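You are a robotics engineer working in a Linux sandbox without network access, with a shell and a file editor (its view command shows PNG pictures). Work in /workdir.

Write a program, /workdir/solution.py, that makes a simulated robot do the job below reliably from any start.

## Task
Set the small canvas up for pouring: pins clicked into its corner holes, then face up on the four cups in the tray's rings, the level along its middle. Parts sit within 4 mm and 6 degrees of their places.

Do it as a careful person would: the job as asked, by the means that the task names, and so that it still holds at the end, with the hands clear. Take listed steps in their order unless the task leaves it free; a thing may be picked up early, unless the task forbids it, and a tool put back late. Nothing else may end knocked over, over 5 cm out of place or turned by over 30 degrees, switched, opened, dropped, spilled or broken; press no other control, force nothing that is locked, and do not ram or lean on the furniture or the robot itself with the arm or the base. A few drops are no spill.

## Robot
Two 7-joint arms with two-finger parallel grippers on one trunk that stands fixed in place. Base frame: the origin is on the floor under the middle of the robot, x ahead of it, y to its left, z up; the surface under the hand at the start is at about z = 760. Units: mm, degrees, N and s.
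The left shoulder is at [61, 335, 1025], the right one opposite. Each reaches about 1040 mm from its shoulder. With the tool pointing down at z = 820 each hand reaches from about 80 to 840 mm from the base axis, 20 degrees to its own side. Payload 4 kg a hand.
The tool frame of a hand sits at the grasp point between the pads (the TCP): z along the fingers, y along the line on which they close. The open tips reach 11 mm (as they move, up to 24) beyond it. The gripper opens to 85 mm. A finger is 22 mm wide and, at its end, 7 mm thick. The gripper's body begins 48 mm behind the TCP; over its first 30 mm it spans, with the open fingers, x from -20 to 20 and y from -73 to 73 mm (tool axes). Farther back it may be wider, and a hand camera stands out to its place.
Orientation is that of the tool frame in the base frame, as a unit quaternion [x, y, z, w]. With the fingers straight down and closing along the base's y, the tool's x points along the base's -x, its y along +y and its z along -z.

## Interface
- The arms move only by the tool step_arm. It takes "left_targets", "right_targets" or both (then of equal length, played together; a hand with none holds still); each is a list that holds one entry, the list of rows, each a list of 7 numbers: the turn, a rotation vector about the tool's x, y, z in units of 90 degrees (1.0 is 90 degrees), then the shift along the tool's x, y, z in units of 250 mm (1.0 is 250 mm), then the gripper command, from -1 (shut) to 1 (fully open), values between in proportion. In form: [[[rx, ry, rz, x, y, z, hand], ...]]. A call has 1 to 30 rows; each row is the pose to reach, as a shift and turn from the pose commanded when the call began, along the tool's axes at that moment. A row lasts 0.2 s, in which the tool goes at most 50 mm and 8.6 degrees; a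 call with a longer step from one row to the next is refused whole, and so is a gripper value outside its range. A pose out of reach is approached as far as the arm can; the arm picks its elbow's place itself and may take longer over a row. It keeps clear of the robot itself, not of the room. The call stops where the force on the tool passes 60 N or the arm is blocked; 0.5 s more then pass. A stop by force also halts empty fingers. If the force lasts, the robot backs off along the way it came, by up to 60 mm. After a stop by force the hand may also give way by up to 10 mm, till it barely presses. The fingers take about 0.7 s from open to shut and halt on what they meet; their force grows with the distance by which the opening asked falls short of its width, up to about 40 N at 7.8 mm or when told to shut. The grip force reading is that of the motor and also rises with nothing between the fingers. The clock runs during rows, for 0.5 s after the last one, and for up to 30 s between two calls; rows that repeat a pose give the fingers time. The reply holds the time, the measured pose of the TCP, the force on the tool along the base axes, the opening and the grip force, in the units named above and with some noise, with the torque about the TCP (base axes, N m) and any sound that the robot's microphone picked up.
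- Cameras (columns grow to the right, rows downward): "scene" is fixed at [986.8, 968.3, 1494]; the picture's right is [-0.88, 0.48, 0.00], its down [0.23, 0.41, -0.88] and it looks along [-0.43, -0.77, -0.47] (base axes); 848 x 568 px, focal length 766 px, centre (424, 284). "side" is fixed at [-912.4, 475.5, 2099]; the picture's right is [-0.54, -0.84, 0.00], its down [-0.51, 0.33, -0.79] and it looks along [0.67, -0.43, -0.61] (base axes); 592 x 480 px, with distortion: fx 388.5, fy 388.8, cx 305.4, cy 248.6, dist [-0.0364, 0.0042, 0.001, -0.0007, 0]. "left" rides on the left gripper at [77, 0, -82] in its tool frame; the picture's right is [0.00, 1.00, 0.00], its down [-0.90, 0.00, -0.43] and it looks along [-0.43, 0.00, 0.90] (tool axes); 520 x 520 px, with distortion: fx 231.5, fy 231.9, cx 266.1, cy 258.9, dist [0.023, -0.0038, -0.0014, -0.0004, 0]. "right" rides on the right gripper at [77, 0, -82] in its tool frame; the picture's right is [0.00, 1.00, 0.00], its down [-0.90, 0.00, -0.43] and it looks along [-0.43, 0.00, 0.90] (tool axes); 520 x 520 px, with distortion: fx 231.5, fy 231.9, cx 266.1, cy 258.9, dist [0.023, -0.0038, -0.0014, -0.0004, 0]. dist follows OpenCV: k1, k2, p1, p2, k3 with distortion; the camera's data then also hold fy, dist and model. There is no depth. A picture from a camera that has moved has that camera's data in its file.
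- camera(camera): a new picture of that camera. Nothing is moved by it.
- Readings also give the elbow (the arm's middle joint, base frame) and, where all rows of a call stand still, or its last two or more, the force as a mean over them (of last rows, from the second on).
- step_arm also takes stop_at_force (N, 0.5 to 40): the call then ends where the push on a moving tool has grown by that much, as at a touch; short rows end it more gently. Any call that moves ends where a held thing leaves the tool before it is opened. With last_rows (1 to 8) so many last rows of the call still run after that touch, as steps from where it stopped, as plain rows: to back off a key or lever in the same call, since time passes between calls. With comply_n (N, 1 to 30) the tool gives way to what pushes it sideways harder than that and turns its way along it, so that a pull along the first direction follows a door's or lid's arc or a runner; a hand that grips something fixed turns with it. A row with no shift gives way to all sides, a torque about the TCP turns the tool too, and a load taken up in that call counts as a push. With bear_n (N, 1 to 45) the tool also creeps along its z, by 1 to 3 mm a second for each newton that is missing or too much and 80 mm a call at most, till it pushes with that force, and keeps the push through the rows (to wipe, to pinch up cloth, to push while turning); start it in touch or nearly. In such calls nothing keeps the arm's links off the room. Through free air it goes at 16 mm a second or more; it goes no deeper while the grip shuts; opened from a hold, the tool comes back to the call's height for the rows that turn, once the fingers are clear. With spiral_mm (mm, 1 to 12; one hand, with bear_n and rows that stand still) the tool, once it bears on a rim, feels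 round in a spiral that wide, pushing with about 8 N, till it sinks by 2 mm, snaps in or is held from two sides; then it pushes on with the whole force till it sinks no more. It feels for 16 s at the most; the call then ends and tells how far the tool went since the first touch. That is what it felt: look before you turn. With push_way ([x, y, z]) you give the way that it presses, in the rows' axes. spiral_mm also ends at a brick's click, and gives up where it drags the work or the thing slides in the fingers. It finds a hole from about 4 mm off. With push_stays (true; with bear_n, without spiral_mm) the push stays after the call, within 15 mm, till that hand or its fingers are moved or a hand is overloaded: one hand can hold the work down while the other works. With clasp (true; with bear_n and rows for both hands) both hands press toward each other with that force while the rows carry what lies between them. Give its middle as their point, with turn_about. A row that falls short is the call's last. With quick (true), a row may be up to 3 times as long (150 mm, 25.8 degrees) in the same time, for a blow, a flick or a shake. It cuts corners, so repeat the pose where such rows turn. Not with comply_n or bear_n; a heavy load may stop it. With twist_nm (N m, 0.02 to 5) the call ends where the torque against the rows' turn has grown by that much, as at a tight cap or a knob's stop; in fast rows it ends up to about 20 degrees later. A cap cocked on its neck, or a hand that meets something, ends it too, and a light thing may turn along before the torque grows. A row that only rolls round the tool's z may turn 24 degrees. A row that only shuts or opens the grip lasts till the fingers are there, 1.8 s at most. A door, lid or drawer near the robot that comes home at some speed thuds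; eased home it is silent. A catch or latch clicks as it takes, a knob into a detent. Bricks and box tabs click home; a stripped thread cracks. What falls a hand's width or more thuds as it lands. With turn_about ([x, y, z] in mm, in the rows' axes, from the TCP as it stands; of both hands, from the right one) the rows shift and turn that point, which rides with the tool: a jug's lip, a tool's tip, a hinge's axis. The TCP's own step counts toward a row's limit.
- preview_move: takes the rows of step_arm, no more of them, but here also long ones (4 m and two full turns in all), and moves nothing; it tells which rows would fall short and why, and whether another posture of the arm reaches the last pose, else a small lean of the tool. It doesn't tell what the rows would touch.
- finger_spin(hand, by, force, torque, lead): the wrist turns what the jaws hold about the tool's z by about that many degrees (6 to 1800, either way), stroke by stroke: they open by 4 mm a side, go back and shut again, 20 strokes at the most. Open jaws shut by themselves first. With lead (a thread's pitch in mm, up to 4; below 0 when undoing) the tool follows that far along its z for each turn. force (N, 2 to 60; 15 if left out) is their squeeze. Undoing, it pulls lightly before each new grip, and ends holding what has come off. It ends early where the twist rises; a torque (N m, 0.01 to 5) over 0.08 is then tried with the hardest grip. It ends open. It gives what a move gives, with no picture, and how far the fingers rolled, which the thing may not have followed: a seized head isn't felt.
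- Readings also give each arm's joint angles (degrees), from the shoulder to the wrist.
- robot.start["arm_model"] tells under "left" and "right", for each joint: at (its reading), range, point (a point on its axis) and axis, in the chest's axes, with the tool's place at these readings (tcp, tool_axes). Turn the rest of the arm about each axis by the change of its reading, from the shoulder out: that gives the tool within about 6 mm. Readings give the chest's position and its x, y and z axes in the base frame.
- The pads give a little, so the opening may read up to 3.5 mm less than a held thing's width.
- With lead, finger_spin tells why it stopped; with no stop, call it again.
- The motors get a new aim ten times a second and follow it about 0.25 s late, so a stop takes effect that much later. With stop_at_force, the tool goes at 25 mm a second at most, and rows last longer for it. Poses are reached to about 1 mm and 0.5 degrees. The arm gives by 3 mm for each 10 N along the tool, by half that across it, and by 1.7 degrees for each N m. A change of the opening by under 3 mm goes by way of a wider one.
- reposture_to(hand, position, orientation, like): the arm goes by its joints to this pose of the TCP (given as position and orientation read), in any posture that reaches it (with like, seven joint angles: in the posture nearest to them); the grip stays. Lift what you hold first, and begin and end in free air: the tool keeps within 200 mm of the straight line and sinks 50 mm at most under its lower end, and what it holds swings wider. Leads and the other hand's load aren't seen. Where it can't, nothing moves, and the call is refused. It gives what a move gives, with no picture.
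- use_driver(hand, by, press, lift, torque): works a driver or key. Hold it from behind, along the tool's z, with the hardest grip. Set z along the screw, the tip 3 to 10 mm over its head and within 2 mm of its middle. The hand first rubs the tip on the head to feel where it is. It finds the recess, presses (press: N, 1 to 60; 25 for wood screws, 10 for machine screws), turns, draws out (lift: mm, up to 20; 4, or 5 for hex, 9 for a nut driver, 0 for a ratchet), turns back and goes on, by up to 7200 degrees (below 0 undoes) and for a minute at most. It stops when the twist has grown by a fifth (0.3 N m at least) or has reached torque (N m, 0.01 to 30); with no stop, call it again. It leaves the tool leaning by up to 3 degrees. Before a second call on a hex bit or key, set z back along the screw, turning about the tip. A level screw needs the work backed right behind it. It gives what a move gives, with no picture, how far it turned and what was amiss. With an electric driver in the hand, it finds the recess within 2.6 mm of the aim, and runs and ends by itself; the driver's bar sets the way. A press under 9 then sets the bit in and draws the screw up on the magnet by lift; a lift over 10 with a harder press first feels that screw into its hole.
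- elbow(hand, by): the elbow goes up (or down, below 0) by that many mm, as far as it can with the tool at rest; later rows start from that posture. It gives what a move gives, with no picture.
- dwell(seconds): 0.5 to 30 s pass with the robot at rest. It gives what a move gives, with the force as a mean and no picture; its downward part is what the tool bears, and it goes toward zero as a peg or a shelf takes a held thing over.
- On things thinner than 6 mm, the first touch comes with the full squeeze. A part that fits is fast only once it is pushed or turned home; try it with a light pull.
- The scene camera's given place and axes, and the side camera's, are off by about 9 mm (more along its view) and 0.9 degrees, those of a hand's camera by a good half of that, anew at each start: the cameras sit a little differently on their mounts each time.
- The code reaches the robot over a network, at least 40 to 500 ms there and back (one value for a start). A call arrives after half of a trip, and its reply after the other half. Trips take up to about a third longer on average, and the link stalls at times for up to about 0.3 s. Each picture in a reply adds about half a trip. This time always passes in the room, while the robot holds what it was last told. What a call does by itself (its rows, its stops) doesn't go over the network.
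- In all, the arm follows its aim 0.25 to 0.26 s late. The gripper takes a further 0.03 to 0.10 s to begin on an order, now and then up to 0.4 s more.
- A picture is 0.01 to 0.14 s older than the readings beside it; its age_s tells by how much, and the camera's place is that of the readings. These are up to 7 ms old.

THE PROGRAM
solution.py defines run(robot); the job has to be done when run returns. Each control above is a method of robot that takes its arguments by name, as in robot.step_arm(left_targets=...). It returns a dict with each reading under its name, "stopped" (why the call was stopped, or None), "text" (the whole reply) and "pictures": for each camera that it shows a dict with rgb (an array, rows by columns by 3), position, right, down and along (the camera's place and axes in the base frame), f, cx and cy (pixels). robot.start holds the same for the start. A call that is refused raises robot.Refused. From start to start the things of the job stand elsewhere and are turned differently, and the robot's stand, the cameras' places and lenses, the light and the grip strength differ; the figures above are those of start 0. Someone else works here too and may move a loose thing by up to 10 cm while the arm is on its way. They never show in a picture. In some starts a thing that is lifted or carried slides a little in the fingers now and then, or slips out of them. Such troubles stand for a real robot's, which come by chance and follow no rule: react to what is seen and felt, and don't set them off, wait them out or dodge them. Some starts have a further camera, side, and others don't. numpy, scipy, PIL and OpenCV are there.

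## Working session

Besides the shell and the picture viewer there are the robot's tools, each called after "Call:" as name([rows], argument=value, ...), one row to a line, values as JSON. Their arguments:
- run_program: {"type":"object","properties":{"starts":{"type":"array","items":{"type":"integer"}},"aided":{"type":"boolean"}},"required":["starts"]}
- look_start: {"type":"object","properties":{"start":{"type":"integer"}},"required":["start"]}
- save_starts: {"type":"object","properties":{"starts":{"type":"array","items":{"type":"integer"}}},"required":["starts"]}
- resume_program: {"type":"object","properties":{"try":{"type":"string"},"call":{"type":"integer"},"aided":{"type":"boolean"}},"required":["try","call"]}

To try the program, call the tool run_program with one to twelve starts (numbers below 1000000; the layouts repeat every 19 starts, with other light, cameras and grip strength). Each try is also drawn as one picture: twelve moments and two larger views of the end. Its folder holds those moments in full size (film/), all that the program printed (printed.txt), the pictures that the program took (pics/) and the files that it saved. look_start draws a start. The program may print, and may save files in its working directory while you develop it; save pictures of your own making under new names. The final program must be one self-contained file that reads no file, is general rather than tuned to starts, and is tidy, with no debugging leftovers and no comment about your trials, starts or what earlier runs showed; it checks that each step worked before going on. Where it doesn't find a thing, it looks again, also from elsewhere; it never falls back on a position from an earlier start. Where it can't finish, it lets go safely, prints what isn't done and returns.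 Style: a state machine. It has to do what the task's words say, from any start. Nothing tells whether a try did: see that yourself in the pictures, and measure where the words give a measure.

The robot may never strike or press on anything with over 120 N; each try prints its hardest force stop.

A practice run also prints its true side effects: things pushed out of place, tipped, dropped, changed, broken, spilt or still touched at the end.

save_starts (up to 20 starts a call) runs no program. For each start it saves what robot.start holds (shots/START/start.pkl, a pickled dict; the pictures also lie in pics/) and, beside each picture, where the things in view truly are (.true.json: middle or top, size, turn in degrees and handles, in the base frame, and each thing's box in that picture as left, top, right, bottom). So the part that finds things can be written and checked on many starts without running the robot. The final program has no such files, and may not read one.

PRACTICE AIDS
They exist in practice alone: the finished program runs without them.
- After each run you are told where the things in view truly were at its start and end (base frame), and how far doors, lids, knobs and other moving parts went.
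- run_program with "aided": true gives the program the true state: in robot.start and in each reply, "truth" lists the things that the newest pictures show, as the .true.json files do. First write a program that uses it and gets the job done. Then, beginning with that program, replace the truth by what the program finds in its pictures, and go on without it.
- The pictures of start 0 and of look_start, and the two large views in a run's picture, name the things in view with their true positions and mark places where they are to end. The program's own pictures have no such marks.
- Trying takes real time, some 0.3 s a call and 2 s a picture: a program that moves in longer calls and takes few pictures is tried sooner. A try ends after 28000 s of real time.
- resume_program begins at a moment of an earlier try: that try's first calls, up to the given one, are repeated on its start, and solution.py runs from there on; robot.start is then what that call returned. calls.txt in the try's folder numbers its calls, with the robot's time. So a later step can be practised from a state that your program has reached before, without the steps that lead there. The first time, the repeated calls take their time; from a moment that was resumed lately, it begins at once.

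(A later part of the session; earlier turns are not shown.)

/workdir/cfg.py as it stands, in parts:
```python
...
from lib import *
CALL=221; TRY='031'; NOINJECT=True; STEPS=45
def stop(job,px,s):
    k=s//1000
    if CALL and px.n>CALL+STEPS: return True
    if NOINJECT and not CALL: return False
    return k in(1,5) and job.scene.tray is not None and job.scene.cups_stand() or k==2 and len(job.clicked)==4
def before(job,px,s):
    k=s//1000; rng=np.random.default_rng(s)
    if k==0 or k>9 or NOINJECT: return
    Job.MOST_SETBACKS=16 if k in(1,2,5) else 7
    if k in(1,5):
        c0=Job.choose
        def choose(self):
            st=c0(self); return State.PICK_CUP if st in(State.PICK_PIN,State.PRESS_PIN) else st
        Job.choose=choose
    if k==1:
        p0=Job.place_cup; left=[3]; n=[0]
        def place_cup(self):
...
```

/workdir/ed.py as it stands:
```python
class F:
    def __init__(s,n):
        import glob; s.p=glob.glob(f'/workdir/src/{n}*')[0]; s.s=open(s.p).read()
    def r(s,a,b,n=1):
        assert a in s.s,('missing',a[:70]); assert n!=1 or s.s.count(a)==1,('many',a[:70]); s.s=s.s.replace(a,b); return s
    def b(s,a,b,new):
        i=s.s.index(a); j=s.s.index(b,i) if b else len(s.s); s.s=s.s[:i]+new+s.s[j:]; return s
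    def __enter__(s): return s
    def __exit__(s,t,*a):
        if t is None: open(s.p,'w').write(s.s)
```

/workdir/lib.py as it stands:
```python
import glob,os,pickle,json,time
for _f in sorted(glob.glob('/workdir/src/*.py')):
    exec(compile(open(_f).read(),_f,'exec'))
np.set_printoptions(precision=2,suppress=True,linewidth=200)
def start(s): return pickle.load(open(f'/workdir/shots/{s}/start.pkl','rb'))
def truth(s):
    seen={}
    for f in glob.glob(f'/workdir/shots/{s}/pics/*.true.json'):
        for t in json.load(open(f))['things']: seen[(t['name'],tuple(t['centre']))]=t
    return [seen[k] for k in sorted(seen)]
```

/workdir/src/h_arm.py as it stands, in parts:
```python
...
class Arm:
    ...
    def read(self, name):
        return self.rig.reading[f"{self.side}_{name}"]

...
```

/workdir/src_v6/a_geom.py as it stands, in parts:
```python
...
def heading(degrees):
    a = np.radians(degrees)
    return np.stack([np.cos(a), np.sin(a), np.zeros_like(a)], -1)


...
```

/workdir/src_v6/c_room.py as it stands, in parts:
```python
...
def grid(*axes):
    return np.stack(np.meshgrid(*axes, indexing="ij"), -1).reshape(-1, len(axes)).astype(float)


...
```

```bash
cd /workdir && grep -v "camera\|   > fit" runs/035_start2008/log.txt | cut -c1-200 | head -60
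```

```text
== 221 PICK_PIN real 0
222 step l 11 t537 [561.3 183.9 873.1] yaw80 z0 F [-0.4  0.5  0.1] w 29.9 0.1 [ 36  41  33  86 -24  60 -77]  
224 step l 8 t540 [572.5 232.2 894.3] yaw100 z25 F [-0.1  0.  -0.3] w 29.9 0.0 [ 13  37  27  93 -48  63 -65]  
226 step l 14 t544 [562.4 234.7 893.5] yaw40 z25 F [-0.   0.1 -0.1] w 29.9 0.0 [  9  49  16  66 -26  88 -30]  
   > find_pins   [<569.1 240.4 776.6 y-108.0 e0.9 z0.9> <608.2 242.9 776.7 y81.9 e0.9 z0.9>]
== 227 FREE_PIN real 34
228 step l 18 t556 [568.8 240.  824.2] yaw-18 z0 F [1.  0.5 0. ] w 16.2 0.1 [15 41  9 90 -8 49 15]  
229 step l 2 t557 [568.9 240.1 815. ] yaw-18 z0 F [-0.8  0.3  1.1] w 16.2 0.2 [15 42  9 90 -8 48 15]  
230 step l 3 t558 [568.7 239.4 810. ] yaw-18 z0 F [-0.4 -0.1  0.2] w 16.2 0.1 [15 43  9 90 -8 48 15]  3 :  as much as was asked 
231 step l 9 t561 [584.8 253.8 806.8] yaw-18 z0 F [-0.4 -1.6  3. ] w 16.3 0.7 [13 44  8 87 -8 49 16]  
232 step l 3 t562 [583.7 255.6 834.5] yaw-18 z0 F [-0.7  0.2  0.3] w 16.2 0.0 [13 42  9 86 -8 52 16]  
== 232 PICK_PIN real 47
233 step l 4 t575 [554.3 263.7 880.2] yaw-20 z0 F [-0.6 -0.   0.2] w 16.2 0.1 [13 35  8 90 -6 55 18]  
235 step l 15 t579 [606.7 251.3 894.2] yaw-80 z25 F [0.2 0.4 0. ] w 16.2 0.0 [21 49  3 64 20 80 55]  
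237 step l 16 t584 [615.1 249.6 895.3] yaw-140 z25 F [-0.2 -0.3  0.2] w 16.2 0.0 [14 35 -9 94 39 46 93]  
   > find_pins   [<569.7 242.5 776.6 y-107.5 e0.9 z0.9> <608.1 243.7 776.7 y81.8 e0.9 z0.9>]
239 step l 17 t590 [713.1 245.2 930.1] yaw-80 z0 F [0.3 0.2 0.2] w 16.2 0.1 [ 5 56 -7 39  6 86 70]  
241 step l 16 t595 [635.5 266.1 891.3] yaw-40 z25 F [ 0.1 -0.2 -0.2] w 16.2 0.0 [-11  35 -13  96 -18  32  55]  
   > refit canvas_back_shape from <722.1 192.8 776.5 y56.3 e-0.0 z0.1> [<720.4 192.5 777.2 y56.7 e-0.1 z0.2> 0.92]
243 step l 19 t600 [605.5 228.7 840.3] yaw-98 z46 F [ 0.2 -0.2 -0.1] w 24.7 0.2 [36 58  8 70 36 76 52]  
245 step l 5 t602 [604.5 228.3 807.7] yaw-98 z46 F [-1.2  0.7 -0.2] w 24.7 0.0 [37 61  9 70 35 73 50]  
246 step l 2 t603 [606.1 229.2 808. ] yaw-98 z46 F [ 0.   0.8 -0.1] w 24.7 0.0 [36 61  9 70 35 73 50]  
247 step l 3 t605 [605.8 228.6 793.7] yaw-98 z46 F [-0.1 -0.3 -0.1] w 24.7 0.1 [36 63  9 70 35 72 49]  
248 step l 3 t606 [605.9 228.6 794. ] yaw-98 z46 F [-0.  -0.   0.4] w 16.3 36.9 [36 63  9 70 35 72 49]  
249 step l 3 t607 [606.8 229.2 825.6] yaw-98 z46 F [-0.7 -0.2 -0.8] w 16.3 36.7 [36 60  9 70 35 75 51]  
== 249 SEAT_PIN real 104
250 step l 19 t612 [640.  241.7 843.2] yaw-26 z46 F [ 0.3  0.8 -0.1] w 16.3 36.6 [ 47  56  30  82  28  52 -22]  
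251 step l 19 t617 [675.8 255.  846. ] yaw45 z45 F [ 0.2 -0.1 -0.1] w 16.3 37.1 [ 54  57  49  93   7  26 -79]  
   T held pin err(own axes) [ 0.14  0.8  -0.17] true yaw/tilt 125.0 1 mine <688.3 267.5 831.1 y-49.2 e-89.8 z90.0>
   > refit held_pin_shape from <688.3 267.5 831.1 y-49.2 e-89.8 z90.0> [<688.7 268.0 831.3 y-117.2 e-89.1 z89.2> 1.00]
253 step l 2 t618 [703.3 284.8 846.6] yaw45 z46 F [0.7 0.1 0. ] w 16.3 37.0 [ 50  58  49  91   7  24 -77]  
254 step l 3 t620 [703.2 282.9 828.9] yaw45 z46 F [-1.5 -0.2  1.1] w 16.3 36.9 [ 50  60  48  90   7  23 -78]  
255 step l 2 t621 [702.7 284.9 828. ] yaw44 z46 F [-0.8  0.6  1.2] w 16.3 36.8 [ 49  60  48  91   7  22 -77]  
256 step l 2 t622 [703.  284.8 828. ] yaw45 z46 F [1.  0.5 0. ] w 16.3 36.4 [ 49  60  48  91   7  23 -78]  
257 step l 3 t623 [703.6 284.6 818.5] yaw45 z46 F [-0.1 -0.5 -1. ] w 16.3 36.3 [ 50  61  48  91   6  22 -78]  3 :  as much as was asked 
258 step l 4 t625 [704.2 284.5 817.3] yaw45 z46 F [-2.7 -1.4  6.5] w 16.3 37.0 [ 50  62  49  91   6  22 -78]  3 :  as much as was asked 
259 step l 3 t627 [704.2 284.5 817.3] yaw45 z46 F [-0.1 -0.  -0.2] w 30.1 0.1 [ 50  62  49  91   6  22 -78]  
260 step l 3 t628 [704.5 284.  860. ] yaw45 z46 F [-0.3 -0.2  0.7] w 30.1 0.0 [ 50  57  49  90   7  26 -76]  
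== 260 CHOOSE real 126
== 260 PRESS_PIN real 126
261 step l 12 t631 [691.5 147.9 930.2] yaw60 z0 F [-0.3 -0.5  0.4] w 30.1 0.1 [ 23  55  24  41 -20  86 -68]  
263 step l 15 t635 [662.8  95.9 892.5] yaw60 z25 F [-0.  -0.3 -0.2] w 30.1 0.1 [ 46  57  36  55  -4  72 -84]  
   > refit canvas_back_shape from <719.6 193.3 777.2 y56.7 e-0.1 z0.2> [<720.6 191.9 777.1 y56.7 e-0.1 z0.1> 0.85]
265 step l 21 t641 [718.6 296.7 858.1] yaw0 z0 F [ 0.4 -0.2  0.1] w 0.0 28.1 [  7  58  12  47 -10  76   2]  
266 step l 2 t642 [717.7 296.6 848.3] yaw-0 z0 F [-0.1 -0.2  0.6] w 0.0 27.7 [  8  58  13  49 -12  74   3]  
267 step l 5 t644 [720.9 298.9 839.6] yaw0 z0 F [-1.7 -0.1  4.6] w 0.0 26.7 [  7  59  13  49 -12  73   3]  4 :  as much as was asked 
268 step l 4 t646 [721.9 304.2 831.9] yaw-0 z1 F [-5.3  6.8 27.9] w 0.0 27.2 [  7  59  13  50 -12  72   3]  {'heard': 'snap'}
269 step l 3 t648 [717.7 296.9 855.3] yaw-0 z0 F [0.3 0.2 0.8] w 0.0 27.7 [  7  58  13  48 -11  75   3]  
== 269 CHOOSE real 144
== END 269
```

```bash
cd /workdir && python - <<'E'
from ed import F
with F('k') as f:
    f.r('''        body, ways = pin.out(grid([-9, 0, 9, 18], [0], [0])), heading(np.arange(0, 360, 15.0))
''','''        body, ways = pin.out(grid([-9, 0, 9], [0], [0])), (pin.R[:, 1], -pin.R[:, 1])
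''')
E
sed -i 's/STEPS=45/STEPS=14/' cfg.py
```

```text
(no output)
```

Call:
resume_program(try="031_start2008", call=221, aided=true)

```text
start 2008: the program ran to its end; ended at 596 s after 23 calls; force stops 0; side effects: push pin is still touched; picture: runs/036_start2008/film.png
truly, at the start (base frame, mm): drip tray middle [670.0, -100.0, 776.0], turned -90.0 degrees; riser cup middle [474.0, -343.0, 793.0], turned -99.0 degrees; riser cup middle [624.0, -502.0, 790.0], turned 137.0 degrees; riser cup middle [795.0, -297.0, 793.0], turned 17.0 degrees; riser cup middle [728.0, -474.0, 793.0], turned 91.0 degrees; small canvas middle [720.0, 193.0, 777.0], turned -123.0 degrees; pocket level middle [478.0, -221.0, 783.0], turned 84.0 degrees; giant push pin middle [442.0, -24.0, 769.0], turned -21.0 degrees; giant push pin middle [567.0, 235.0, 777.0], turned 162.0 degrees; giant push pin middle [499.0, -51.0, 777.0], turned 117.0 degrees; giant push pin middle [466.0, 95.0, 773.0], turned -67.0 degrees; cork block middle [535.0, 160.0, 776.0], turned -90.0 degrees; blue work board middle [635.0, -100.0, 764.0], turned -90.0 degrees
truly, at the end (base frame, mm): drip tray middle [670.0, -100.0, 776.0], turned -90.0 degrees; riser cup middle [474.0, -343.0, 793.0], turned -99.0 degrees; riser cup middle [624.0, -502.0, 790.0], turned 137.0 degrees; riser cup middle [795.0, -297.0, 793.0], turned 17.0 degrees; riser cup middle [728.0, -474.0, 793.0], turned 91.0 degrees; small canvas middle [720.0, 193.0, 777.0], turned -123.0 degrees; pocket level middle [478.0, -221.0, 783.0], turned 84.0 degrees; giant push pin middle [817.0, 232.0, 793.0], turned -63.0 degrees; giant push pin middle [578.0, 232.0, 777.0], turned 159.0 degrees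; giant push pin middle [751.0, 183.0, 780.0], turned -32.0 degrees; giant push pin middle [612.0, 248.0, 806.0], turned -8.0 degrees; cork block middle [535.0, 160.0, 776.0], turned -90.0 degrees; stand cup middle [888.0, 323.0, 786.0], turned -80.0 degrees; pour stand leaflet middle [637.0, 568.0, 893.0], turned -57.0 degrees; blue work board middle [635.0, -100.0, 764.0], turned -90.0 degrees; teal paint bottle middle [924.0, -8.0, 870.0], turned -91.0 degrees
calls 244 setbacks 2 real 88
```

```bash
cd /workdir && grep -v "camera\|   > fit" runs/036_start2008/log.txt | cut -c1-170 | head -24
```

```text
== 221 PICK_PIN real 0
222 step l 11 t537 [561.1 183.1 872.7] yaw80 z0 F [-0.4  0.4  0.1] w 29.9 0.1 [ 36  41  33  86 -24  60 -77]  
224 step l 8 t540 [572.9 232.8 894.7] yaw100 z25 F [-0.   0.  -0.3] w 29.9 0.0 [ 13  37  27  93 -47  63 -65]  
226 step l 14 t544 [561.7 235.1 893.9] yaw40 z25 F [ 0.   0.1 -0.1] w 29.9 0.0 [  9  49  16  67 -26  88 -29]  
   > find_pins   [<569.2 240.4 776.6 y-108.0 e0.9 z0.9> <608.3 242.9 776.6 y82.0 e0.9 z0.9>]
== 227 FREE_PIN real 34
228 step l 18 t556 [568.4 240.  824.4] yaw-18 z0 F [1.  0.5 0. ] w 16.2 0.1 [15 42  9 90 -8 49 14]  
229 step l 2 t557 [569.5 239.8 813.9] yaw-18 z0 F [-0.1 -0.1  1. ] w 16.2 0.1 [15 42  9 90 -8 48 14]  
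230 step l 2 t558 [569.7 239.  809.8] yaw-18 z0 F [ 1.1 -1.   1.1] w 16.2 0.1 [15 43  8 90 -8 48 14]  2 :  as much as was asked 
231 step l 9 t561 [591.  232.5 809.5] yaw-18 z0 F [ 0.8 -0.9  3.1] w 16.2 0.3 [15 45  8 85 -8 50 14]  
232 step l 3 t562 [590.  233.7 838. ] yaw-18 z0 F [ 0.9  0.9 -1.3] w 16.2 0.1 [15 43  9 84 -7 54 14]  
== 232 PICK_PIN real 47
233 step l 4 t573 [553.6 262.9 880.6] yaw-20 z0 F [-0.6  0.7  0.3] w 16.2 0.0 [13 35  8 90 -6 55 17]  
235 step l 15 t577 [606.7 250.9 894.2] yaw-80 z25 F [ 0.1 -0.1  0. ] w 16.2 0.0 [21 49  3 64 20 80 55]  
237 step l 16 t581 [615.7 249.8 894.5] yaw-140 z25 F [ 0.3  0.3 -0.4] w 16.2 0.1 [14 35 -9 94 39 46 93]  
   > find_pins   [<579.6 237.6 776.6 y-107.9 e0.9 z0.9> <608.1 243.5 776.7 y81.8 e0.9 z0.9>]
239 step l 17 t590 [619.2 257.3 844.9] yaw-94 z23 F [ 0.2 -0.1 -0.1] w 25.1 0.0 [ -9  58 -18  57  -3  81  94]  
241 step l 5 t592 [618.2 258.2 812.9] yaw-94 z23 F [ 0.4  0.  -0.3] w 25.1 0.1 [ -9  60 -18  59  -2  77  95]  
242 step l 3 t594 [617.8 258.8 799. ] yaw-94 z23 F [ 0.6 -0.1 -0.1] w 25.1 0.1 [ -9  61 -18  59  -2  76  96]  
243 step l 3 t595 [618.  258.9 799.9] yaw-94 z23 F [-0.6  0.4  1.7] w 17.0 36.8 [ -9  61 -18  59  -2  76  96]  
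244 step l 3 t596 [618.4 257.8 829. ] yaw-94 z23 F [-0.6 -0.1 -0.3] w 17.0 37.2 [ -9  59 -18  57  -3  80  94]  
== 244 TURN_PIN real 88
== END 244
```

```bash
cd /workdir && sed -i 's/CALL=221/CALL=322/; s/STEPS=14/STEPS=170/' cfg.py
```

```text
(no output)
```

Call:
resume_program(try="031_start2005", call=322, aided=true)

```text
start 2005: the program ran to its end; ended at 1047 s after 108 calls; force stops 0; side effects: none; picture: runs/037_start2005/film.png
truly, at the start (base frame, mm): drip tray middle [610.0, -82.0, 776.0], turned -89.0 degrees; riser cup middle [443.0, -174.0, 793.0], turned 45.0 degrees; riser cup middle [589.0, -486.0, 790.0], turned -79.0 degrees; riser cup middle [704.0, -290.0, 793.0], turned -180.0 degrees; riser cup middle [684.0, -392.0, 793.0], turned 121.0 degrees; small canvas middle [674.0, 241.0, 777.0], turned -3.0 degrees; pocket level middle [467.0, -412.0, 783.0], turned 97.0 degrees; giant push pin middle [523.0, 105.0, 777.0], turned -88.0 degrees; giant push pin middle [517.0, 188.0, 777.0], turned 25.0 degrees; giant push pin middle [426.0, -36.0, 777.0], turned 67.0 degrees; giant push pin middle [420.0, -104.0, 777.0], turned -7.0 degrees; blue work board middle [575.0, -83.0, 764.0], turned -89.0 degrees; cork block middle [473.0, 176.0, 776.0], turned -89.0 degrees; teal paint bottle middle [874.0, -8.0, 870.0], turned -91.0 degrees; gold paint bottle middle [873.0, -53.0, 870.0], turned -91.0 degrees; cream paint bottle middle [874.0, -97.0, 870.0], turned -91.0 degrees
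truly, at the end (base frame, mm): drip tray middle [610.0, -82.0, 776.0], turned -89.0 degrees; riser cup middle [443.0, -174.0, 793.0], turned 45.0 degrees; riser cup middle [589.0, -486.0, 790.0], turned -79.0 degrees; riser cup middle [704.0, -290.0, 793.0], turned -180.0 degrees; riser cup middle [684.0, -392.0, 793.0], turned 121.0 degrees; small canvas middle [672.0, 241.0, 777.0], turned -2.0 degrees; pocket level middle [467.0, -412.0, 783.0], turned 97.0 degrees; giant push pin middle [629.0, 139.0, 777.0], turned 127.0 degrees; giant push pin middle [755.0, 178.0, 793.0], turned 62.0 degrees; giant push pin middle [584.0, 184.0, 793.0], turned 163.0 degrees; giant push pin middle [589.0, 305.0, 793.0], turned 155.0 degrees; cork block middle [473.0, 176.0, 776.0], turned -89.0 degrees; stand cup middle [838.0, 323.0, 786.0], turned -80.0 degrees; pour stand leaflet middle [580.0, 578.0, 893.0], turned -63.0 degrees; blue work board middle [575.0, -83.0, 764.0], turned -89.0 degrees; teal paint bottle middle [874.0, -8.0, 870.0], turned -91.0 degrees
truly, parts that move: teal paint bottle nozzle turns from 0 (shut) to 180 (open) degrees: 0 at the start, 0 to 0 on the way, 0 at the end
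calls 430 setbacks 3 real 273
```

```bash
cd /workdir; grep "find_pins\|!!\|==" runs/037_start2005/log.txt | grep -v "RECOVER\|CHOOSE" | cut -c1-170 | head -50
```

```text
== 322 PICK_PIN real 0
   > find_pins   [<692.5 209.2 780.6 y22.9 e0.9 z0.9>]
== 340 TURN_PIN real 49
== 347 PICK_PIN real 63
   > find_pins   [<640.7 109.2 776.7 y-55.7 e0.9 z0.9> <634.0 142.8 776.7 y-142.2 e0.9 z0.9> <657.8 128.2 776.7 y-79.6 e0.9 z0.9>]
== 353 FREE_PIN real 87
== 358 PICK_PIN real 103
   > find_pins   [<633.9 142.7 776.7 y-141.9 e0.9 z0.9> <668.5 130.1 776.7 y-79.5 e0.9 z0.9> <640.6 109.1 776.7 y-55.7 e0.9 z0.9>]
== 371 TURN_PIN real 162
== 376 PICK_PIN real 171
   > find_pins   [<552.5 119.3 776.7 y-135.7 e0.9 z0.9>]
== 392 SEAT_PIN real 202
== 402 PICK_PIN real 217
   > find_pins   [<634.2 142.7 776.6 y-142.0 e0.9 z0.9> <640.9 109.0 776.7 y-55.6 e0.9 z0.9>]
== 419 SEAT_PIN real 255
== END 430
```

```bash
cd /workdir && sed -i 's/CALL=322/CALL=0/' cfg.py && python - <<'E'
s=open('cfg.py').read()
s=s.replace("    if k==0 or k>9 or NOINJECT: return\n","""    if s in GLARE:
        import lib
        arm=getattr(job,GLARE[s]); arm.dazzled=True; d0=lib.developed
        lib.developed=lambda rgb,cast: d0(np.clip(np.asarray(rgb)*1.7,0,255).astype(np.uint8) if cast is arm.cast else rgb,cast)
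    if k==0 or k>9 or NOINJECT: return
""").replace("def stop(","GLARE={100007:'right'}\ndef stop(")
open('cfg.py','w').write(s)
E
python -c "import harness,cfg"; grep -n "px.n>750" harness.py | cut -c1-120
```

```text
56:        if hasattr(cfg,'stop') and cfg.stop(job,px,s) or px.n>750 or time.time()-t0>1800: break
```

Call:
run_program(starts=[5003,100025,100051,100032,100020,100010,100011,100012,100014,100015,100016,100007], aided=true)

```text
start 5003: the program ran to its end; ended at 1061 s after 511 calls; force stops 0; side effects: none; picture: runs/038_start5003/film.png
truly, at the start (base frame, mm): drip tray middle [605.0, -3.0, 776.0], turned -90.0 degrees; riser cup middle [444.0, -1.0, 793.0], turned 98.0 degrees; riser cup middle [488.0, -323.0, 793.0], turned -28.0 degrees; riser cup middle [663.0, -216.0, 793.0], turned 113.0 degrees; riser cup middle [680.0, -420.0, 785.0], turned -58.0 degrees; small canvas middle [682.0, 238.0, 777.0], turned -5.0 degrees; pocket level middle [420.0, -147.0, 783.0], turned -84.0 degrees; giant push pin middle [399.0, 175.0, 771.0], turned 73.0 degrees; giant push pin middle [457.0, 379.0, 774.0], turned -176.0 degrees; giant push pin middle [419.0, 85.0, 777.0], turned -45.0 degrees; giant push pin middle [510.0, 207.0, 777.0], turned -170.0 degrees; cork block middle [472.0, 258.0, 776.0], turned -90.0 degrees; blue work board middle [570.0, -2.0, 764.0], turned -90.0 degrees; dark blue paint bottle middle [876.0, -91.0, 870.0], turned -92.0 degrees; green paint bottle middle [873.0, -41.0, 870.0], turned -91.0 degrees
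truly, at the end (base frame, mm): drip tray middle [605.0, -3.0, 776.0], turned -90.0 degrees; riser cup middle [664.0, -88.0, 797.0], turned 98.0 degrees; riser cup middle [545.0, 85.0, 797.0], turned -28.0 degrees; riser cup middle [667.0, 83.0, 797.0], turned 113.0 degrees; riser cup middle [543.0, -87.0, 797.0], turned -58.0 degrees; small canvas middle [607.0, -2.0, 855.0], turned -91.0 degrees; pocket level middle [606.0, -4.0, 879.0], turned -91.0 degrees; giant push pin middle [668.0, 82.0, 839.0], turned -54.0 degrees; cork block middle [472.0, 258.0, 776.0], turned -90.0 degrees; pour stand leaflet middle [579.0, 672.0, 893.0], turned -57.0 degrees
truly, parts that move: teal paint bottle nozzle turns from 0 (shut) to 180 (open) degrees: 0 at the start, 0 to 0 on the way, 0 at the end
147 PICK_PIN: the pin is no longer where it was seen
184 PICK_PIN: the pin is no longer where it was seen
278 PICK_PIN: the canvas is no longer where it was seen
511 The canvas is set up for pouring.
calls 511 setbacks 3 real 1154

start 100025: the program ran to its end; ended at 899 s after 460 calls; force stops 0; side effects: none; picture: runs/038_start100025/film.png
truly, at the start (base frame, mm): drip tray middle [620.0, 0.0, 776.0], turned -90.0 degrees; riser cup middle [571.0, -283.0, 793.0], turned 51.0 degrees; riser cup middle [589.0, -374.0, 793.0], turned 174.0 degrees; riser cup middle [690.0, -215.0, 793.0], turned 50.0 degrees; riser cup middle [690.0, -310.0, 793.0], turned 120.0 degrees; small canvas middle [642.0, 292.0, 777.0], turned -14.0 degrees; pocket level middle [432.0, -85.0, 783.0], turned 94.0 degrees; giant push pin middle [480.0, 95.0, 777.0], turned 65.0 degrees; giant push pin middle [404.0, 59.0, 779.0], turned -97.0 degrees; giant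 push pin middle [403.0, 313.0, 769.0], turned 159.0 degrees; giant push pin middle [400.0, 162.0, 769.0], turned 19.0 degrees; cork block middle [485.0, 260.0, 776.0], turned -90.0 degrees; blue work board middle [585.0, 0.0, 764.0], turned -90.0 degrees
truly, at the end (base frame, mm): drip tray middle [620.0, 0.0, 776.0], turned -90.0 degrees; riser cup middle [679.0, -85.0, 797.0], turned 51.0 degrees; riser cup middle [559.0, -86.0, 797.0], turned 170.0 degrees; riser cup middle [681.0, 86.0, 797.0], turned 61.0 degrees; riser cup middle [559.0, 85.0, 797.0], turned 121.0 degrees; small canvas middle [621.0, 0.0, 855.0], turned -90.0 degrees; pocket level middle [621.0, 1.0, 879.0], turned 90.0 degrees; giant push pin middle [681.0, 86.0, 839.0], turned 41.0 degrees; giant push pin middle [561.0, 86.0, 839.0], turned 155.0 degrees; cork block middle [485.0, 260.0, 776.0], turned -90.0 degrees; pour stand leaflet middle [578.0, 652.0, 893.0], turned -60.0 degrees
truly, parts that move: dark blue paint bottle nozzle turns from 0 (shut) to 180 (open) degrees: 0 at the start, 0 to 0 on the way, 0 at the end; dryer switch slides from 0 (shut) to 16 (open) mm: -0 at the start, -0 to -0 on the way, -0 at the end
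106 TURN_PIN: the pin has shifted in the left hand
359 PASS_CANVAS: the left arm stopped in row 9 (left hand): the held thing left the tool; the commanded pose is now the measured one
460 The canvas is set up for pouring.
calls 460 setbacks 2 real 1031

start 100051: the program ran to its end; ended at 831 s after 430 calls; force stops 0; side effects: none; picture: runs/038_start100051/film.png
truly, at the start (base frame, mm): drip tray middle [620.0, 0.0, 776.0], turned -90.0 degrees; riser cup middle [406.0, -289.0, 791.0], turned 50.0 degrees; riser cup middle [538.0, -389.0, 792.0], turned 2.0 degrees; riser cup middle [628.0, -376.0, 793.0], turned -164.0 degrees; riser cup middle [722.0, -364.0, 793.0], turned 175.0 degrees; small canvas middle [645.0, 273.0, 777.0], turned -90.0 degrees; pocket level middle [532.0, -217.0, 783.0], turned -51.0 degrees; giant push pin middle [521.0, 314.0, 777.0], turned -162.0 degrees; giant push pin middle [550.0, 436.0, 769.0], turned -17.0 degrees; giant push pin middle [444.0, 327.0, 777.0], turned 79.0 degrees; giant push pin middle [445.0, 61.0, 777.0], turned -9.0 degrees; cork block middle [485.0, 260.0, 776.0], turned -90.0 degrees; blue work board middle [585.0, 0.0, 764.0], turned -90.0 degrees; paint cup middle [760.0, -575.0, 816.0], turned -70.0 degrees; stand cup middle [837.0, -425.0, 786.0], turned -10.0 degrees; teal paint bottle middle [874.0, 92.0, 870.0], turned -91.0 degrees
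truly, at the end (base frame, mm): drip tray middle [620.0, 0.0, 776.0], turned -90.0 degrees; riser cup middle [679.0, 85.0, 797.0], turned -71.0 degrees; riser cup middle [560.0, -86.0, 797.0], turned 2.0 degrees; riser cup middle [559.0, 86.0, 797.0], turned -166.0 degrees; riser cup middle [681.0, -86.0, 797.0], turned 175.0 degrees; small canvas middle [620.0, 1.0, 855.0], turned -90.0 degrees; pocket level middle [620.0, 1.0, 879.0], turned -90.0 degrees; giant push pin middle [680.0, 86.0, 839.0], turned 6.0 degrees; giant push pin middle [560.0, 86.0, 839.0], turned 145.0 degrees; giant push pin middle [680.0, -85.0, 839.0], turned 18.0 degrees; cork block middle [485.0, 260.0, 776.0], turned -90.0 degrees; pour stand leaflet middle [583.0, 681.0, 893.0], turned -59.0 degrees
430 The canvas is set up for pouring.
calls 430 setbacks 0 real 904

start 100032: the program ran to its end; ended at 863 s after 438 calls; force stops 0; side effects: none; picture: runs/038_start100032/film.png
truly, at the start (base frame, mm): drip tray middle [620.0, 0.0, 776.0], turned -90.0 degrees; riser cup middle [406.0, -289.0, 791.0], turned 50.0 degrees; riser cup middle [538.0, -389.0, 792.0], turned 2.0 degrees; riser cup middle [628.0, -376.0, 793.0], turned -164.0 degrees; riser cup middle [722.0, -364.0, 793.0], turned 175.0 degrees; small canvas middle [645.0, 273.0, 777.0], turned -90.0 degrees; pocket level middle [532.0, -217.0, 783.0], turned -51.0 degrees; giant push pin middle [521.0, 314.0, 777.0], turned -162.0 degrees; giant push pin middle [550.0, 436.0, 769.0], turned -17.0 degrees; giant push pin middle [444.0, 327.0, 777.0], turned 79.0 degrees; giant push pin middle [445.0, 61.0, 777.0], turned -9.0 degrees; cork block middle [485.0, 260.0, 776.0], turned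 -90.0 degrees; blue work board middle [585.0, 0.0, 764.0], turned -90.0 degrees; teal paint bottle middle [874.0, 92.0, 870.0], turned -91.0 degrees; gold paint bottle middle [873.0, 47.0, 870.0], turned -91.0 degrees; cream paint bottle middle [874.0, 3.0, 870.0], turned -91.0 degrees
truly, at the end (base frame, mm): drip tray middle [620.0, 0.0, 776.0], turned -90.0 degrees; riser cup middle [679.0, 86.0, 797.0], turned -70.0 degrees; riser cup middle [560.0, -86.0, 797.0], turned 1.0 degrees; riser cup middle [560.0, 86.0, 797.0], turned -167.0 degrees; riser cup middle [680.0, -86.0, 797.0], turned 174.0 degrees; small canvas middle [619.0, 0.0, 855.0], turned -90.0 degrees; pocket level middle [619.0, 1.0, 879.0], turned -90.0 degrees; cork block middle [485.0, 260.0, 776.0], turned -90.0 degrees; pour stand leaflet middle [583.0, 681.0, 893.0], turned -59.0 degrees
390 PICK_LEVEL: the level has slipped out of the right hand
438 The canvas is set up for pouring.
calls 438 setbacks 1 real 995

start 100020: the program ran to its end; ended at 1100 s after 480 calls; force stops 0; side effects: none; picture: runs/038_start100020/film.png
truly, at the start (base frame, mm): drip tray middle [670.0, 0.0, 776.0], turned -90.0 degrees; riser cup middle [604.0, -195.0, 793.0], turned -106.0 degrees; riser cup middle [566.0, -351.0, 793.0], turned 151.0 degrees; riser cup middle [779.0, -208.0, 793.0], turned 95.0 degrees; riser cup middle [744.0, -353.0, 793.0], turned -177.0 degrees; small canvas middle [727.0, 310.0, 777.0], turned 84.0 degrees; pocket level middle [457.0, -179.0, 775.0], turned -93.0 degrees; giant push pin middle [501.0, 156.0, 777.0], turned -171.0 degrees; giant push pin middle [489.0, 57.0, 777.0], turned -103.0 degrees; giant push pin middle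 [585.0, 175.0, 777.0], turned 153.0 degrees; giant push pin middle [484.0, 328.0, 777.0], turned 4.0 degrees; cork block middle [535.0, 260.0, 776.0], turned -90.0 degrees; blue work board middle [635.0, 0.0, 764.0], turned -90.0 degrees; teal paint bottle middle [924.0, 92.0, 870.0], turned -91.0 degrees; gold paint bottle middle [923.0, 47.0, 870.0], turned -91.0 degrees
truly, at the end (base frame, mm): drip tray middle [670.0, 0.0, 776.0], turned -90.0 degrees; riser cup middle [730.0, 85.0, 797.0], turned -121.0 degrees; riser cup middle [610.0, -87.0, 797.0], turned 150.0 degrees; riser cup middle [729.0, -84.0, 797.0], turned 95.0 degrees; riser cup middle [609.0, 85.0, 797.0], turned -177.0 degrees; small canvas middle [670.0, 0.0, 855.0], turned 90.0 degrees; pocket level middle [669.0, -2.0, 879.0], turned 90.0 degrees; giant push pin middle [610.0, -85.0, 839.0], turned 30.0 degrees; giant push pin middle [730.0, 86.0, 839.0], turned 89.0 degrees; giant push pin middle [610.0, 86.0, 839.0], turned 49.0 degrees; cork block middle [535.0, 260.0, 776.0], turned -90.0 degrees; pour stand leaflet middle [623.0, 669.0, 893.0], turned -59.0 degrees
61 PICK_PIN: the pin has moved
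223 PICK_PIN: the pin has moved
480 The canvas is set up for pouring.
calls 480 setbacks 2 real 1134

start 100010: the program ran to its end; ended at 908 s after 432 calls; force stops 0; side effects: none; picture: runs/038_start100010/film.png
truly, at the start (base frame, mm): drip tray middle [670.0, -100.0, 776.0], turned -90.0 degrees; riser cup middle [474.0, -343.0, 793.0], turned -99.0 degrees; riser cup middle [624.0, -502.0, 790.0], turned 137.0 degrees; riser cup middle [795.0, -297.0, 793.0], turned 17.0 degrees; riser cup middle [728.0, -474.0, 793.0], turned 91.0 degrees; small canvas middle [720.0, 193.0, 777.0], turned -123.0 degrees; pocket level middle [478.0, -221.0, 783.0], turned 84.0 degrees; giant push pin middle [442.0, -24.0, 769.0], turned -21.0 degrees; giant push pin middle [567.0, 235.0, 777.0], turned 162.0 degrees; giant push pin middle [499.0, -51.0, 777.0], turned 117.0 degrees; giant push pin middle [466.0, 95.0, 773.0], turned -67.0 degrees; cork block middle [535.0, 160.0, 776.0], turned -90.0 degrees; blue work board middle [635.0, -100.0, 764.0], turned -90.0 degrees
truly, at the end (base frame, mm): drip tray middle [670.0, -100.0, 776.0], turned -90.0 degrees; riser cup middle [730.0, -185.0, 797.0], turned -84.0 degrees; riser cup middle [609.0, -186.0, 797.0], turned 136.0 degrees; riser cup middle [729.0, -15.0, 797.0], turned 18.0 degrees; riser cup middle [610.0, -15.0, 797.0], turned 90.0 degrees; small canvas middle [671.0, -100.0, 856.0], turned -90.0 degrees; pocket level middle [670.0, -99.0, 880.0], turned 90.0 degrees; giant push pin middle [611.0, -185.0, 839.0], turned 172.0 degrees; pour stand leaflet middle [637.0, 568.0, 893.0], turned -57.0 degrees; cork block middle [534.0, 161.0, 776.0], turned -87.0 degrees
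162 PICK_PIN: the fingers don't get round the pin
238 PICK_CUP: the cup is no longer where it was seen
432 The canvas is set up for pouring.
calls 432 setbacks 2 real 1094

start 100011: the program ran to its end; ended at 1503 s after 644 calls; force stops 0; side effects: small canvas is still touched; picture: runs/038_start100011/film.png
truly, at the start (base frame, mm): drip tray middle [670.0, -50.0, 776.0], turned -90.0 degrees; riser cup middle [475.0, -173.0, 793.0], turned -30.0 degrees; riser cup middle [606.0, -446.0, 791.0], turned 34.0 degrees; riser cup middle [740.0, -265.0, 793.0], turned 50.0 degrees; riser cup middle [747.0, -441.0, 792.0], turned 87.0 degrees; small canvas middle [718.0, 250.0, 777.0], turned 118.0 degrees; pocket level middle [485.0, -321.0, 783.0], turned -107.0 degrees; giant push pin middle [495.0, 249.0, 777.0], turned 155.0 degrees; giant push pin middle [489.0, 48.0, 777.0], turned 88.0 degrees; giant push pin middle [490.0, 124.0, 777.0], turned 91.0 degrees; giant push pin middle [577.0, 261.0, 777.0], turned -33.0 degrees; cork block middle [535.0, 210.0, 776.0], turned -90.0 degrees; blue work board middle [635.0, -50.0, 764.0], turned -90.0 degrees; paint cup middle [810.0, -625.0, 816.0], turned -70.0 degrees; stand cup middle [887.0, -475.0, 786.0], turned -10.0 degrees; teal paint bottle middle [924.0, 42.0, 870.0], turned -91.0 degrees
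truly, at the end (base frame, mm): drip tray middle [670.0, -50.0, 776.0], turned -90.0 degrees; riser cup middle [743.0, -115.0, 800.0], turned -72.0 degrees; riser cup middle [613.0, -132.0, 797.0], turned 148.0 degrees; riser cup middle [729.0, 33.0, 797.0], turned 61.0 degrees; riser cup middle [612.0, 35.0, 797.0], turned 90.0 degrees; small canvas middle [671.0, -339.0, 884.0], turned 60.0 degrees; pocket level middle [531.0, -389.0, 783.0], turned 0.0 degrees; giant push pin middle [680.0, -443.0, 868.0], turned 66.0 degrees; giant push pin middle [576.0, -384.0, 869.0], turned -125.0 degrees; giant push pin middle [661.0, -235.0, 868.0], turned 54.0 degrees; blue work board middle [635.0, -50.0, 764.0], turned -90.0 degrees; stand cup middle [887.0, -475.0, 786.0], turned -10.0 degrees; dark blue paint bottle middle [926.0, -141.0, 870.0], turned -92.0 degrees; pour stand leaflet middle [625.0, 620.0, 893.0], turned -60.0 degrees; cork block middle [535.0, 210.0, 776.0], turned -90.0 degrees; green paint bottle middle [923.0, -91.0, 870.0], turned -91.0 degrees
truly, parts that move: teal paint bottle nozzle turns from 0 (shut) to 180 (open) degrees: 0 at the start, 0 to 0 on the way, 0 at the end
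413 LAY_LEVEL: the right hand doesn't come to its place
473 PICK_CUP: the tray is out of reach
492 PICK_CUP: the tray is out of reach
511 PICK_CUP: the tray is out of reach
530 PICK_CUP: the tray is out of reach
549 PICK_CUP: the tray is out of reach
568 PICK_CUP: the tray is out of reach
587 PICK_CUP: the tray is out of reach
606 PICK_CUP: the tray is out of reach
625 PICK_CUP: the tray is out of reach
calls 644 setbacks 10 real 1805

start 100012: the program ran to its end; ended at 843 s after 446 calls; force stops 0; side effects: none; picture: runs/038_start100012/film.png
truly, at the start (base frame, mm): drip tray middle [670.0, -50.0, 776.0], turned -90.0 degrees; riser cup middle [606.0, -304.0, 793.0], turned 49.0 degrees; riser cup middle [449.0, -249.0, 790.0], turned 27.0 degrees; riser cup middle [776.0, -251.0, 793.0], turned -153.0 degrees; riser cup middle [714.0, -362.0, 793.0], turned 65.0 degrees; small canvas middle [719.0, 223.0, 777.0], turned -165.0 degrees; pocket level middle [535.0, -310.0, 783.0], turned -86.0 degrees; giant push pin middle [479.0, 176.0, 777.0], turned 139.0 degrees; giant push pin middle [457.0, -71.0, 769.0], turned -166.0 degrees; giant push pin middle [492.0, 18.0, 777.0], turned -65.0 degrees; giant push pin middle [522.0, -133.0, 777.0], turned 177.0 degrees; cork block middle [535.0, 210.0, 776.0], turned -90.0 degrees; blue work board middle [635.0, -50.0, 764.0], turned -90.0 degrees; teal paint bottle middle [924.0, 42.0, 870.0], turned -91.0 degrees; gold paint bottle middle [923.0, -3.0, 870.0], turned -91.0 degrees
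truly, at the end (base frame, mm): drip tray middle [670.0, -50.0, 776.0], turned -90.0 degrees; riser cup middle [729.0, -135.0, 797.0], turned 48.0 degrees; riser cup middle [609.0, 36.0, 797.0], turned -3.0 degrees; riser cup middle [731.0, 35.0, 797.0], turned -138.0 degrees; riser cup middle [611.0, -136.0, 797.0], turned 65.0 degrees; small canvas middle [670.0, -51.0, 855.0], turned -90.0 degrees; pocket level middle [671.0, -49.0, 879.0], turned -90.0 degrees; cork block middle [535.0, 210.0, 776.0], turned -90.0 degrees; pour stand leaflet middle [631.0, 632.0, 893.0], turned -60.0 degrees
358 PICK_LEVEL: the level has moved
392 PICK_LEVEL: the level has slipped out of the right hand
446 The canvas is set up for pouring.
calls 446 setbacks 2 real 966

start 100014: the program ran to its end; ended at 739 s after 375 calls; force stops 0; side effects: none; picture: runs/038_start100014/film.png
truly, at the start (base frame, mm): drip tray middle [616.0, 92.0, 776.0], turned -91.0 degrees; riser cup middle [521.0, -162.0, 793.0], turned -151.0 degrees; riser cup middle [535.0, -308.0, 790.0], turned -180.0 degrees; riser cup middle [703.0, -230.0, 793.0], turned -112.0 degrees; riser cup middle [632.0, -319.0, 785.0], turned 167.0 degrees; small canvas middle [696.0, 343.0, 777.0], turned 178.0 degrees; pocket level middle [435.0, 53.0, 783.0], turned -123.0 degrees; giant push pin middle [442.0, 518.0, 769.0], turned 44.0 degrees; giant push pin middle [552.0, 311.0, 777.0], turned -169.0 degrees; giant push pin middle [443.0, 244.0, 777.0], turned -28.0 degrees; giant push pin middle [420.0, 322.0, 775.0], turned -66.0 degrees; cork block middle [487.0, 355.0, 776.0], turned -91.0 degrees; blue work board middle [581.0, 93.0, 764.0], turned -91.0 degrees
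truly, at the end (base frame, mm): drip tray middle [616.0, 92.0, 776.0], turned -91.0 degrees; riser cup middle [678.0, 175.0, 797.0], turned 164.0 degrees; riser cup middle [674.0, 5.0, 797.0], turned -180.0 degrees; riser cup middle [558.0, 179.0, 797.0], turned -112.0 degrees; riser cup middle [553.0, 9.0, 797.0], turned 167.0 degrees; small canvas middle [616.0, 92.0, 855.0], turned 89.0 degrees; pocket level middle [616.0, 91.0, 879.0], turned 89.0 degrees; giant push pin middle [555.0, 7.0, 839.0], turned 79.0 degrees; giant push pin middle [558.0, 178.0, 839.0], turned 84.0 degrees; giant push pin middle [675.0, 5.0, 839.0], turned -133.0 degrees; giant push pin middle [678.0, 176.0, 839.0], turned 62.0 degrees; cork block middle [487.0, 355.0, 776.0], turned -91.0 degrees; paint cup middle [760.0, -475.0, 816.0], turned -70.0 degrees
truly, parts that move: teal paint bottle nozzle turns from 0 (shut) to 180 (open) degrees: 0 at the start, 0 to 0 on the way, 0 at the end
375 The canvas is set up for pouring.
calls 375 setbacks 0 real 856

start 100015: the program ran to its end; ended at 1456 s after 598 calls; force stops 0; side effects: none; picture: runs/038_start100015/film.png
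truly, at the start (base frame, mm): drip tray middle [720.0, 50.0, 776.0], turned -90.0 degrees; riser cup middle [534.0, 56.0, 793.0], turned -62.0 degrees; riser cup middle [730.0, -296.0, 793.0], turned 119.0 degrees; riser cup middle [744.0, -163.0, 793.0], turned -75.0 degrees; riser cup middle [849.0, -154.0, 793.0], turned 89.0 degrees; small canvas middle [778.0, 349.0, 777.0], turned -101.0 degrees; pocket level middle [523.0, -157.0, 783.0], turned -107.0 degrees; giant push pin middle [509.0, 228.0, 769.0], turned -172.0 degrees; giant push pin middle [585.0, 184.0, 777.0], turned 106.0 degrees; giant push pin middle [570.0, 426.0, 777.0], turned 100.0 degrees; giant push pin middle [542.0, 331.0, 777.0], turned -66.0 degrees; cork block middle [585.0, 310.0, 776.0], turned -90.0 degrees; blue work board middle [685.0, 50.0, 764.0], turned -90.0 degrees
truly, at the end (base frame, mm): drip tray middle [720.0, 50.0, 776.0], turned -90.0 degrees; riser cup middle [780.0, -35.0, 797.0], turned -107.0 degrees; riser cup middle [658.0, -36.0, 797.0], turned 119.0 degrees; riser cup middle [660.0, 136.0, 797.0], turned -59.0 degrees; riser cup middle [780.0, 137.0, 797.0], turned 90.0 degrees; small canvas middle [721.0, 51.0, 855.0], turned -90.0 degrees; pocket level middle [720.0, 49.0, 879.0], turned 90.0 degrees; giant push pin middle [781.0, 136.0, 839.0], turned -24.0 degrees; giant push pin middle [661.0, -35.0, 839.0], turned 126.0 degrees; giant push pin middle [661.0, 136.0, 839.0], turned -113.0 degrees; cork block middle [585.0, 310.0, 776.0], turned -90.0 degrees
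72 SEAT_PIN: the left arm stopped in row 19 (left hand): the held thing left the tool; the commanded pose is now the measured one
326 PICK_CUP: the cup has moved
348 SURVEY: the canvas isn't in sight
368 SURVEY: the canvas isn't in sight
388 SURVEY: the canvas isn't in sight
598 The canvas is set up for pouring.
calls 598 setbacks 5 real 1481

start 100016: the program ran to its end; ended at 729 s after 392 calls; force stops 0; side effects: none; picture: runs/038_start100016/film.png
truly, at the start (base frame, mm): drip tray middle [589.0, -98.0, 776.0], turned 84.0 degrees; riser cup middle [622.0, -312.0, 793.0], turned -63.0 degrees; riser cup middle [584.0, -428.0, 793.0], turned 99.0 degrees; riser cup middle [797.0, -166.0, 793.0], turned -78.0 degrees; riser cup middle [784.0, -298.0, 793.0], turned -71.0 degrees; small canvas middle [695.0, 173.0, 777.0], turned -90.0 degrees; pocket level middle [490.0, -362.0, 783.0], turned 114.0 degrees; giant push pin middle [477.0, 84.0, 777.0], turned -164.0 degrees; giant push pin middle [490.0, 131.0, 777.0], turned 60.0 degrees; giant push pin middle [568.0, 254.0, 777.0], turned 70.0 degrees; giant push pin middle [491.0, 247.0, 777.0], turned -179.0 degrees; cork block middle [535.0, 160.0, 776.0], turned -90.0 degrees; blue work board middle [635.0, -100.0, 764.0], turned -90.0 degrees
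truly, at the end (base frame, mm): drip tray middle [589.0, -98.0, 776.0], turned 84.0 degrees; riser cup middle [657.0, -19.0, 797.0], turned -63.0 degrees; riser cup middle [519.0, -177.0, 797.0], turned 100.0 degrees; riser cup middle [640.0, -188.0, 797.0], turned -78.0 degrees; riser cup middle [537.0, -6.0, 797.0], turned -71.0 degrees; small canvas middle [589.0, -99.0, 855.0], turned -96.0 degrees; pocket level middle [589.0, -99.0, 879.0], turned 84.0 degrees; giant push pin middle [537.0, -7.0, 840.0], turned -1.0 degrees; giant push pin middle [657.0, -19.0, 839.0], turned 20.0 degrees; giant push pin middle [640.0, -190.0, 839.0], turned 37.0 degrees; giant push pin middle [520.0, -178.0, 839.0], turned 32.0 degrees; pour stand leaflet middle [625.0, 570.0, 893.0], turned -60.0 degrees; cork block middle [535.0, 160.0, 776.0], turned -90.0 degrees
truly, parts that move: dark blue paint bottle nozzle turns from 0 (shut) to 180 (open) degrees: 0 at the start, 0 to 0 on the way, 0 at the end
392 The canvas is set up for pouring.
calls 392 setbacks 0 real 854

start 100007: the program ran to its end; ended at 1574 s after 708 calls; force stops 0; side effects: none; picture: runs/038_start100007/film.png
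truly, at the start (base frame, mm): drip tray middle [610.0, -82.0, 776.0], turned -89.0 degrees; riser cup middle [443.0, -174.0, 793.0], turned 45.0 degrees; riser cup middle [589.0, -486.0, 790.0], turned -79.0 degrees; riser cup middle [704.0, -290.0, 793.0], turned -180.0 degrees; riser cup middle [684.0, -392.0, 793.0], turned 121.0 degrees; small canvas middle [674.0, 241.0, 777.0], turned -3.0 degrees; pocket level middle [467.0, -412.0, 783.0], turned 97.0 degrees; giant push pin middle [523.0, 105.0, 777.0], turned -88.0 degrees; giant push pin middle [517.0, 188.0, 777.0], turned 25.0 degrees; giant push pin middle [426.0, -36.0, 777.0], turned 67.0 degrees; giant push pin middle [420.0, -104.0, 777.0], turned -7.0 degrees; cork block middle [473.0, 176.0, 776.0], turned -89.0 degrees; blue work board middle [575.0, -83.0, 764.0], turned -89.0 degrees
truly, at the end (base frame, mm): drip tray middle [610.0, -82.0, 776.0], turned -89.0 degrees; riser cup middle [443.0, -174.0, 793.0], turned 45.0 degrees; riser cup middle [589.0, -486.0, 790.0], turned -79.0 degrees; riser cup middle [704.0, -290.0, 793.0], turned -180.0 degrees; riser cup middle [684.0, -392.0, 793.0], turned 121.0 degrees; small canvas middle [674.0, 241.0, 777.0], turned -3.0 degrees; pocket level middle [467.0, -412.0, 783.0], turned 97.0 degrees; giant push pin middle [523.0, 105.0, 777.0], turned -88.0 degrees; giant push pin middle [517.0, 188.0, 777.0], turned 25.0 degrees; giant push pin middle [426.0, -36.0, 777.0], turned 67.0 degrees; giant push pin middle [420.0, -104.0, 777.0], turned -7.0 degrees; pour stand leaflet middle [580.0, 578.0, 893.0], turned -63.0 degrees; cork block middle [473.0, 176.0, 776.0], turned -89.0 degrees
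truly, parts that move: dryer switch slides from 0 (shut) to 16 (open) mm: -0 at the start, -0 to -0 on the way, -0 at the end; teal paint bottle nozzle turns from 0 (shut) to 180 (open) degrees: 0 at the start, 0 to 0 on the way, 0 at the end
58 SURVEY: the right camera's pictures of the tray don't agree
116 SURVEY: the right camera's pictures of the tray don't agree
181 SURVEY: the right camera's pictures of the tray don't agree
237 SURVEY: the right camera's pictures of the tray don't agree
294 SURVEY: the right camera's pictures of the tray don't agree
353 SURVEY: the right camera's pictures of the tray don't agree
411 SURVEY: the right camera's pictures of the tray don't agree
467 SURVEY: the right camera's pictures of the tray don't agree
527 SURVEY: the right camera's pictures of the tray don't agree
584 SURVEY: the right camera's pictures of the tray don't agree
649 SURVEY: the right camera's pictures of the tray don't agree
706 SURVEY: the right camera's pictures of the tray don't agree
708 Not done: pins in the canvas, cups in the rings, canvas on the cups, level on the canvas
calls 708 setbacks 12 real 1292
```

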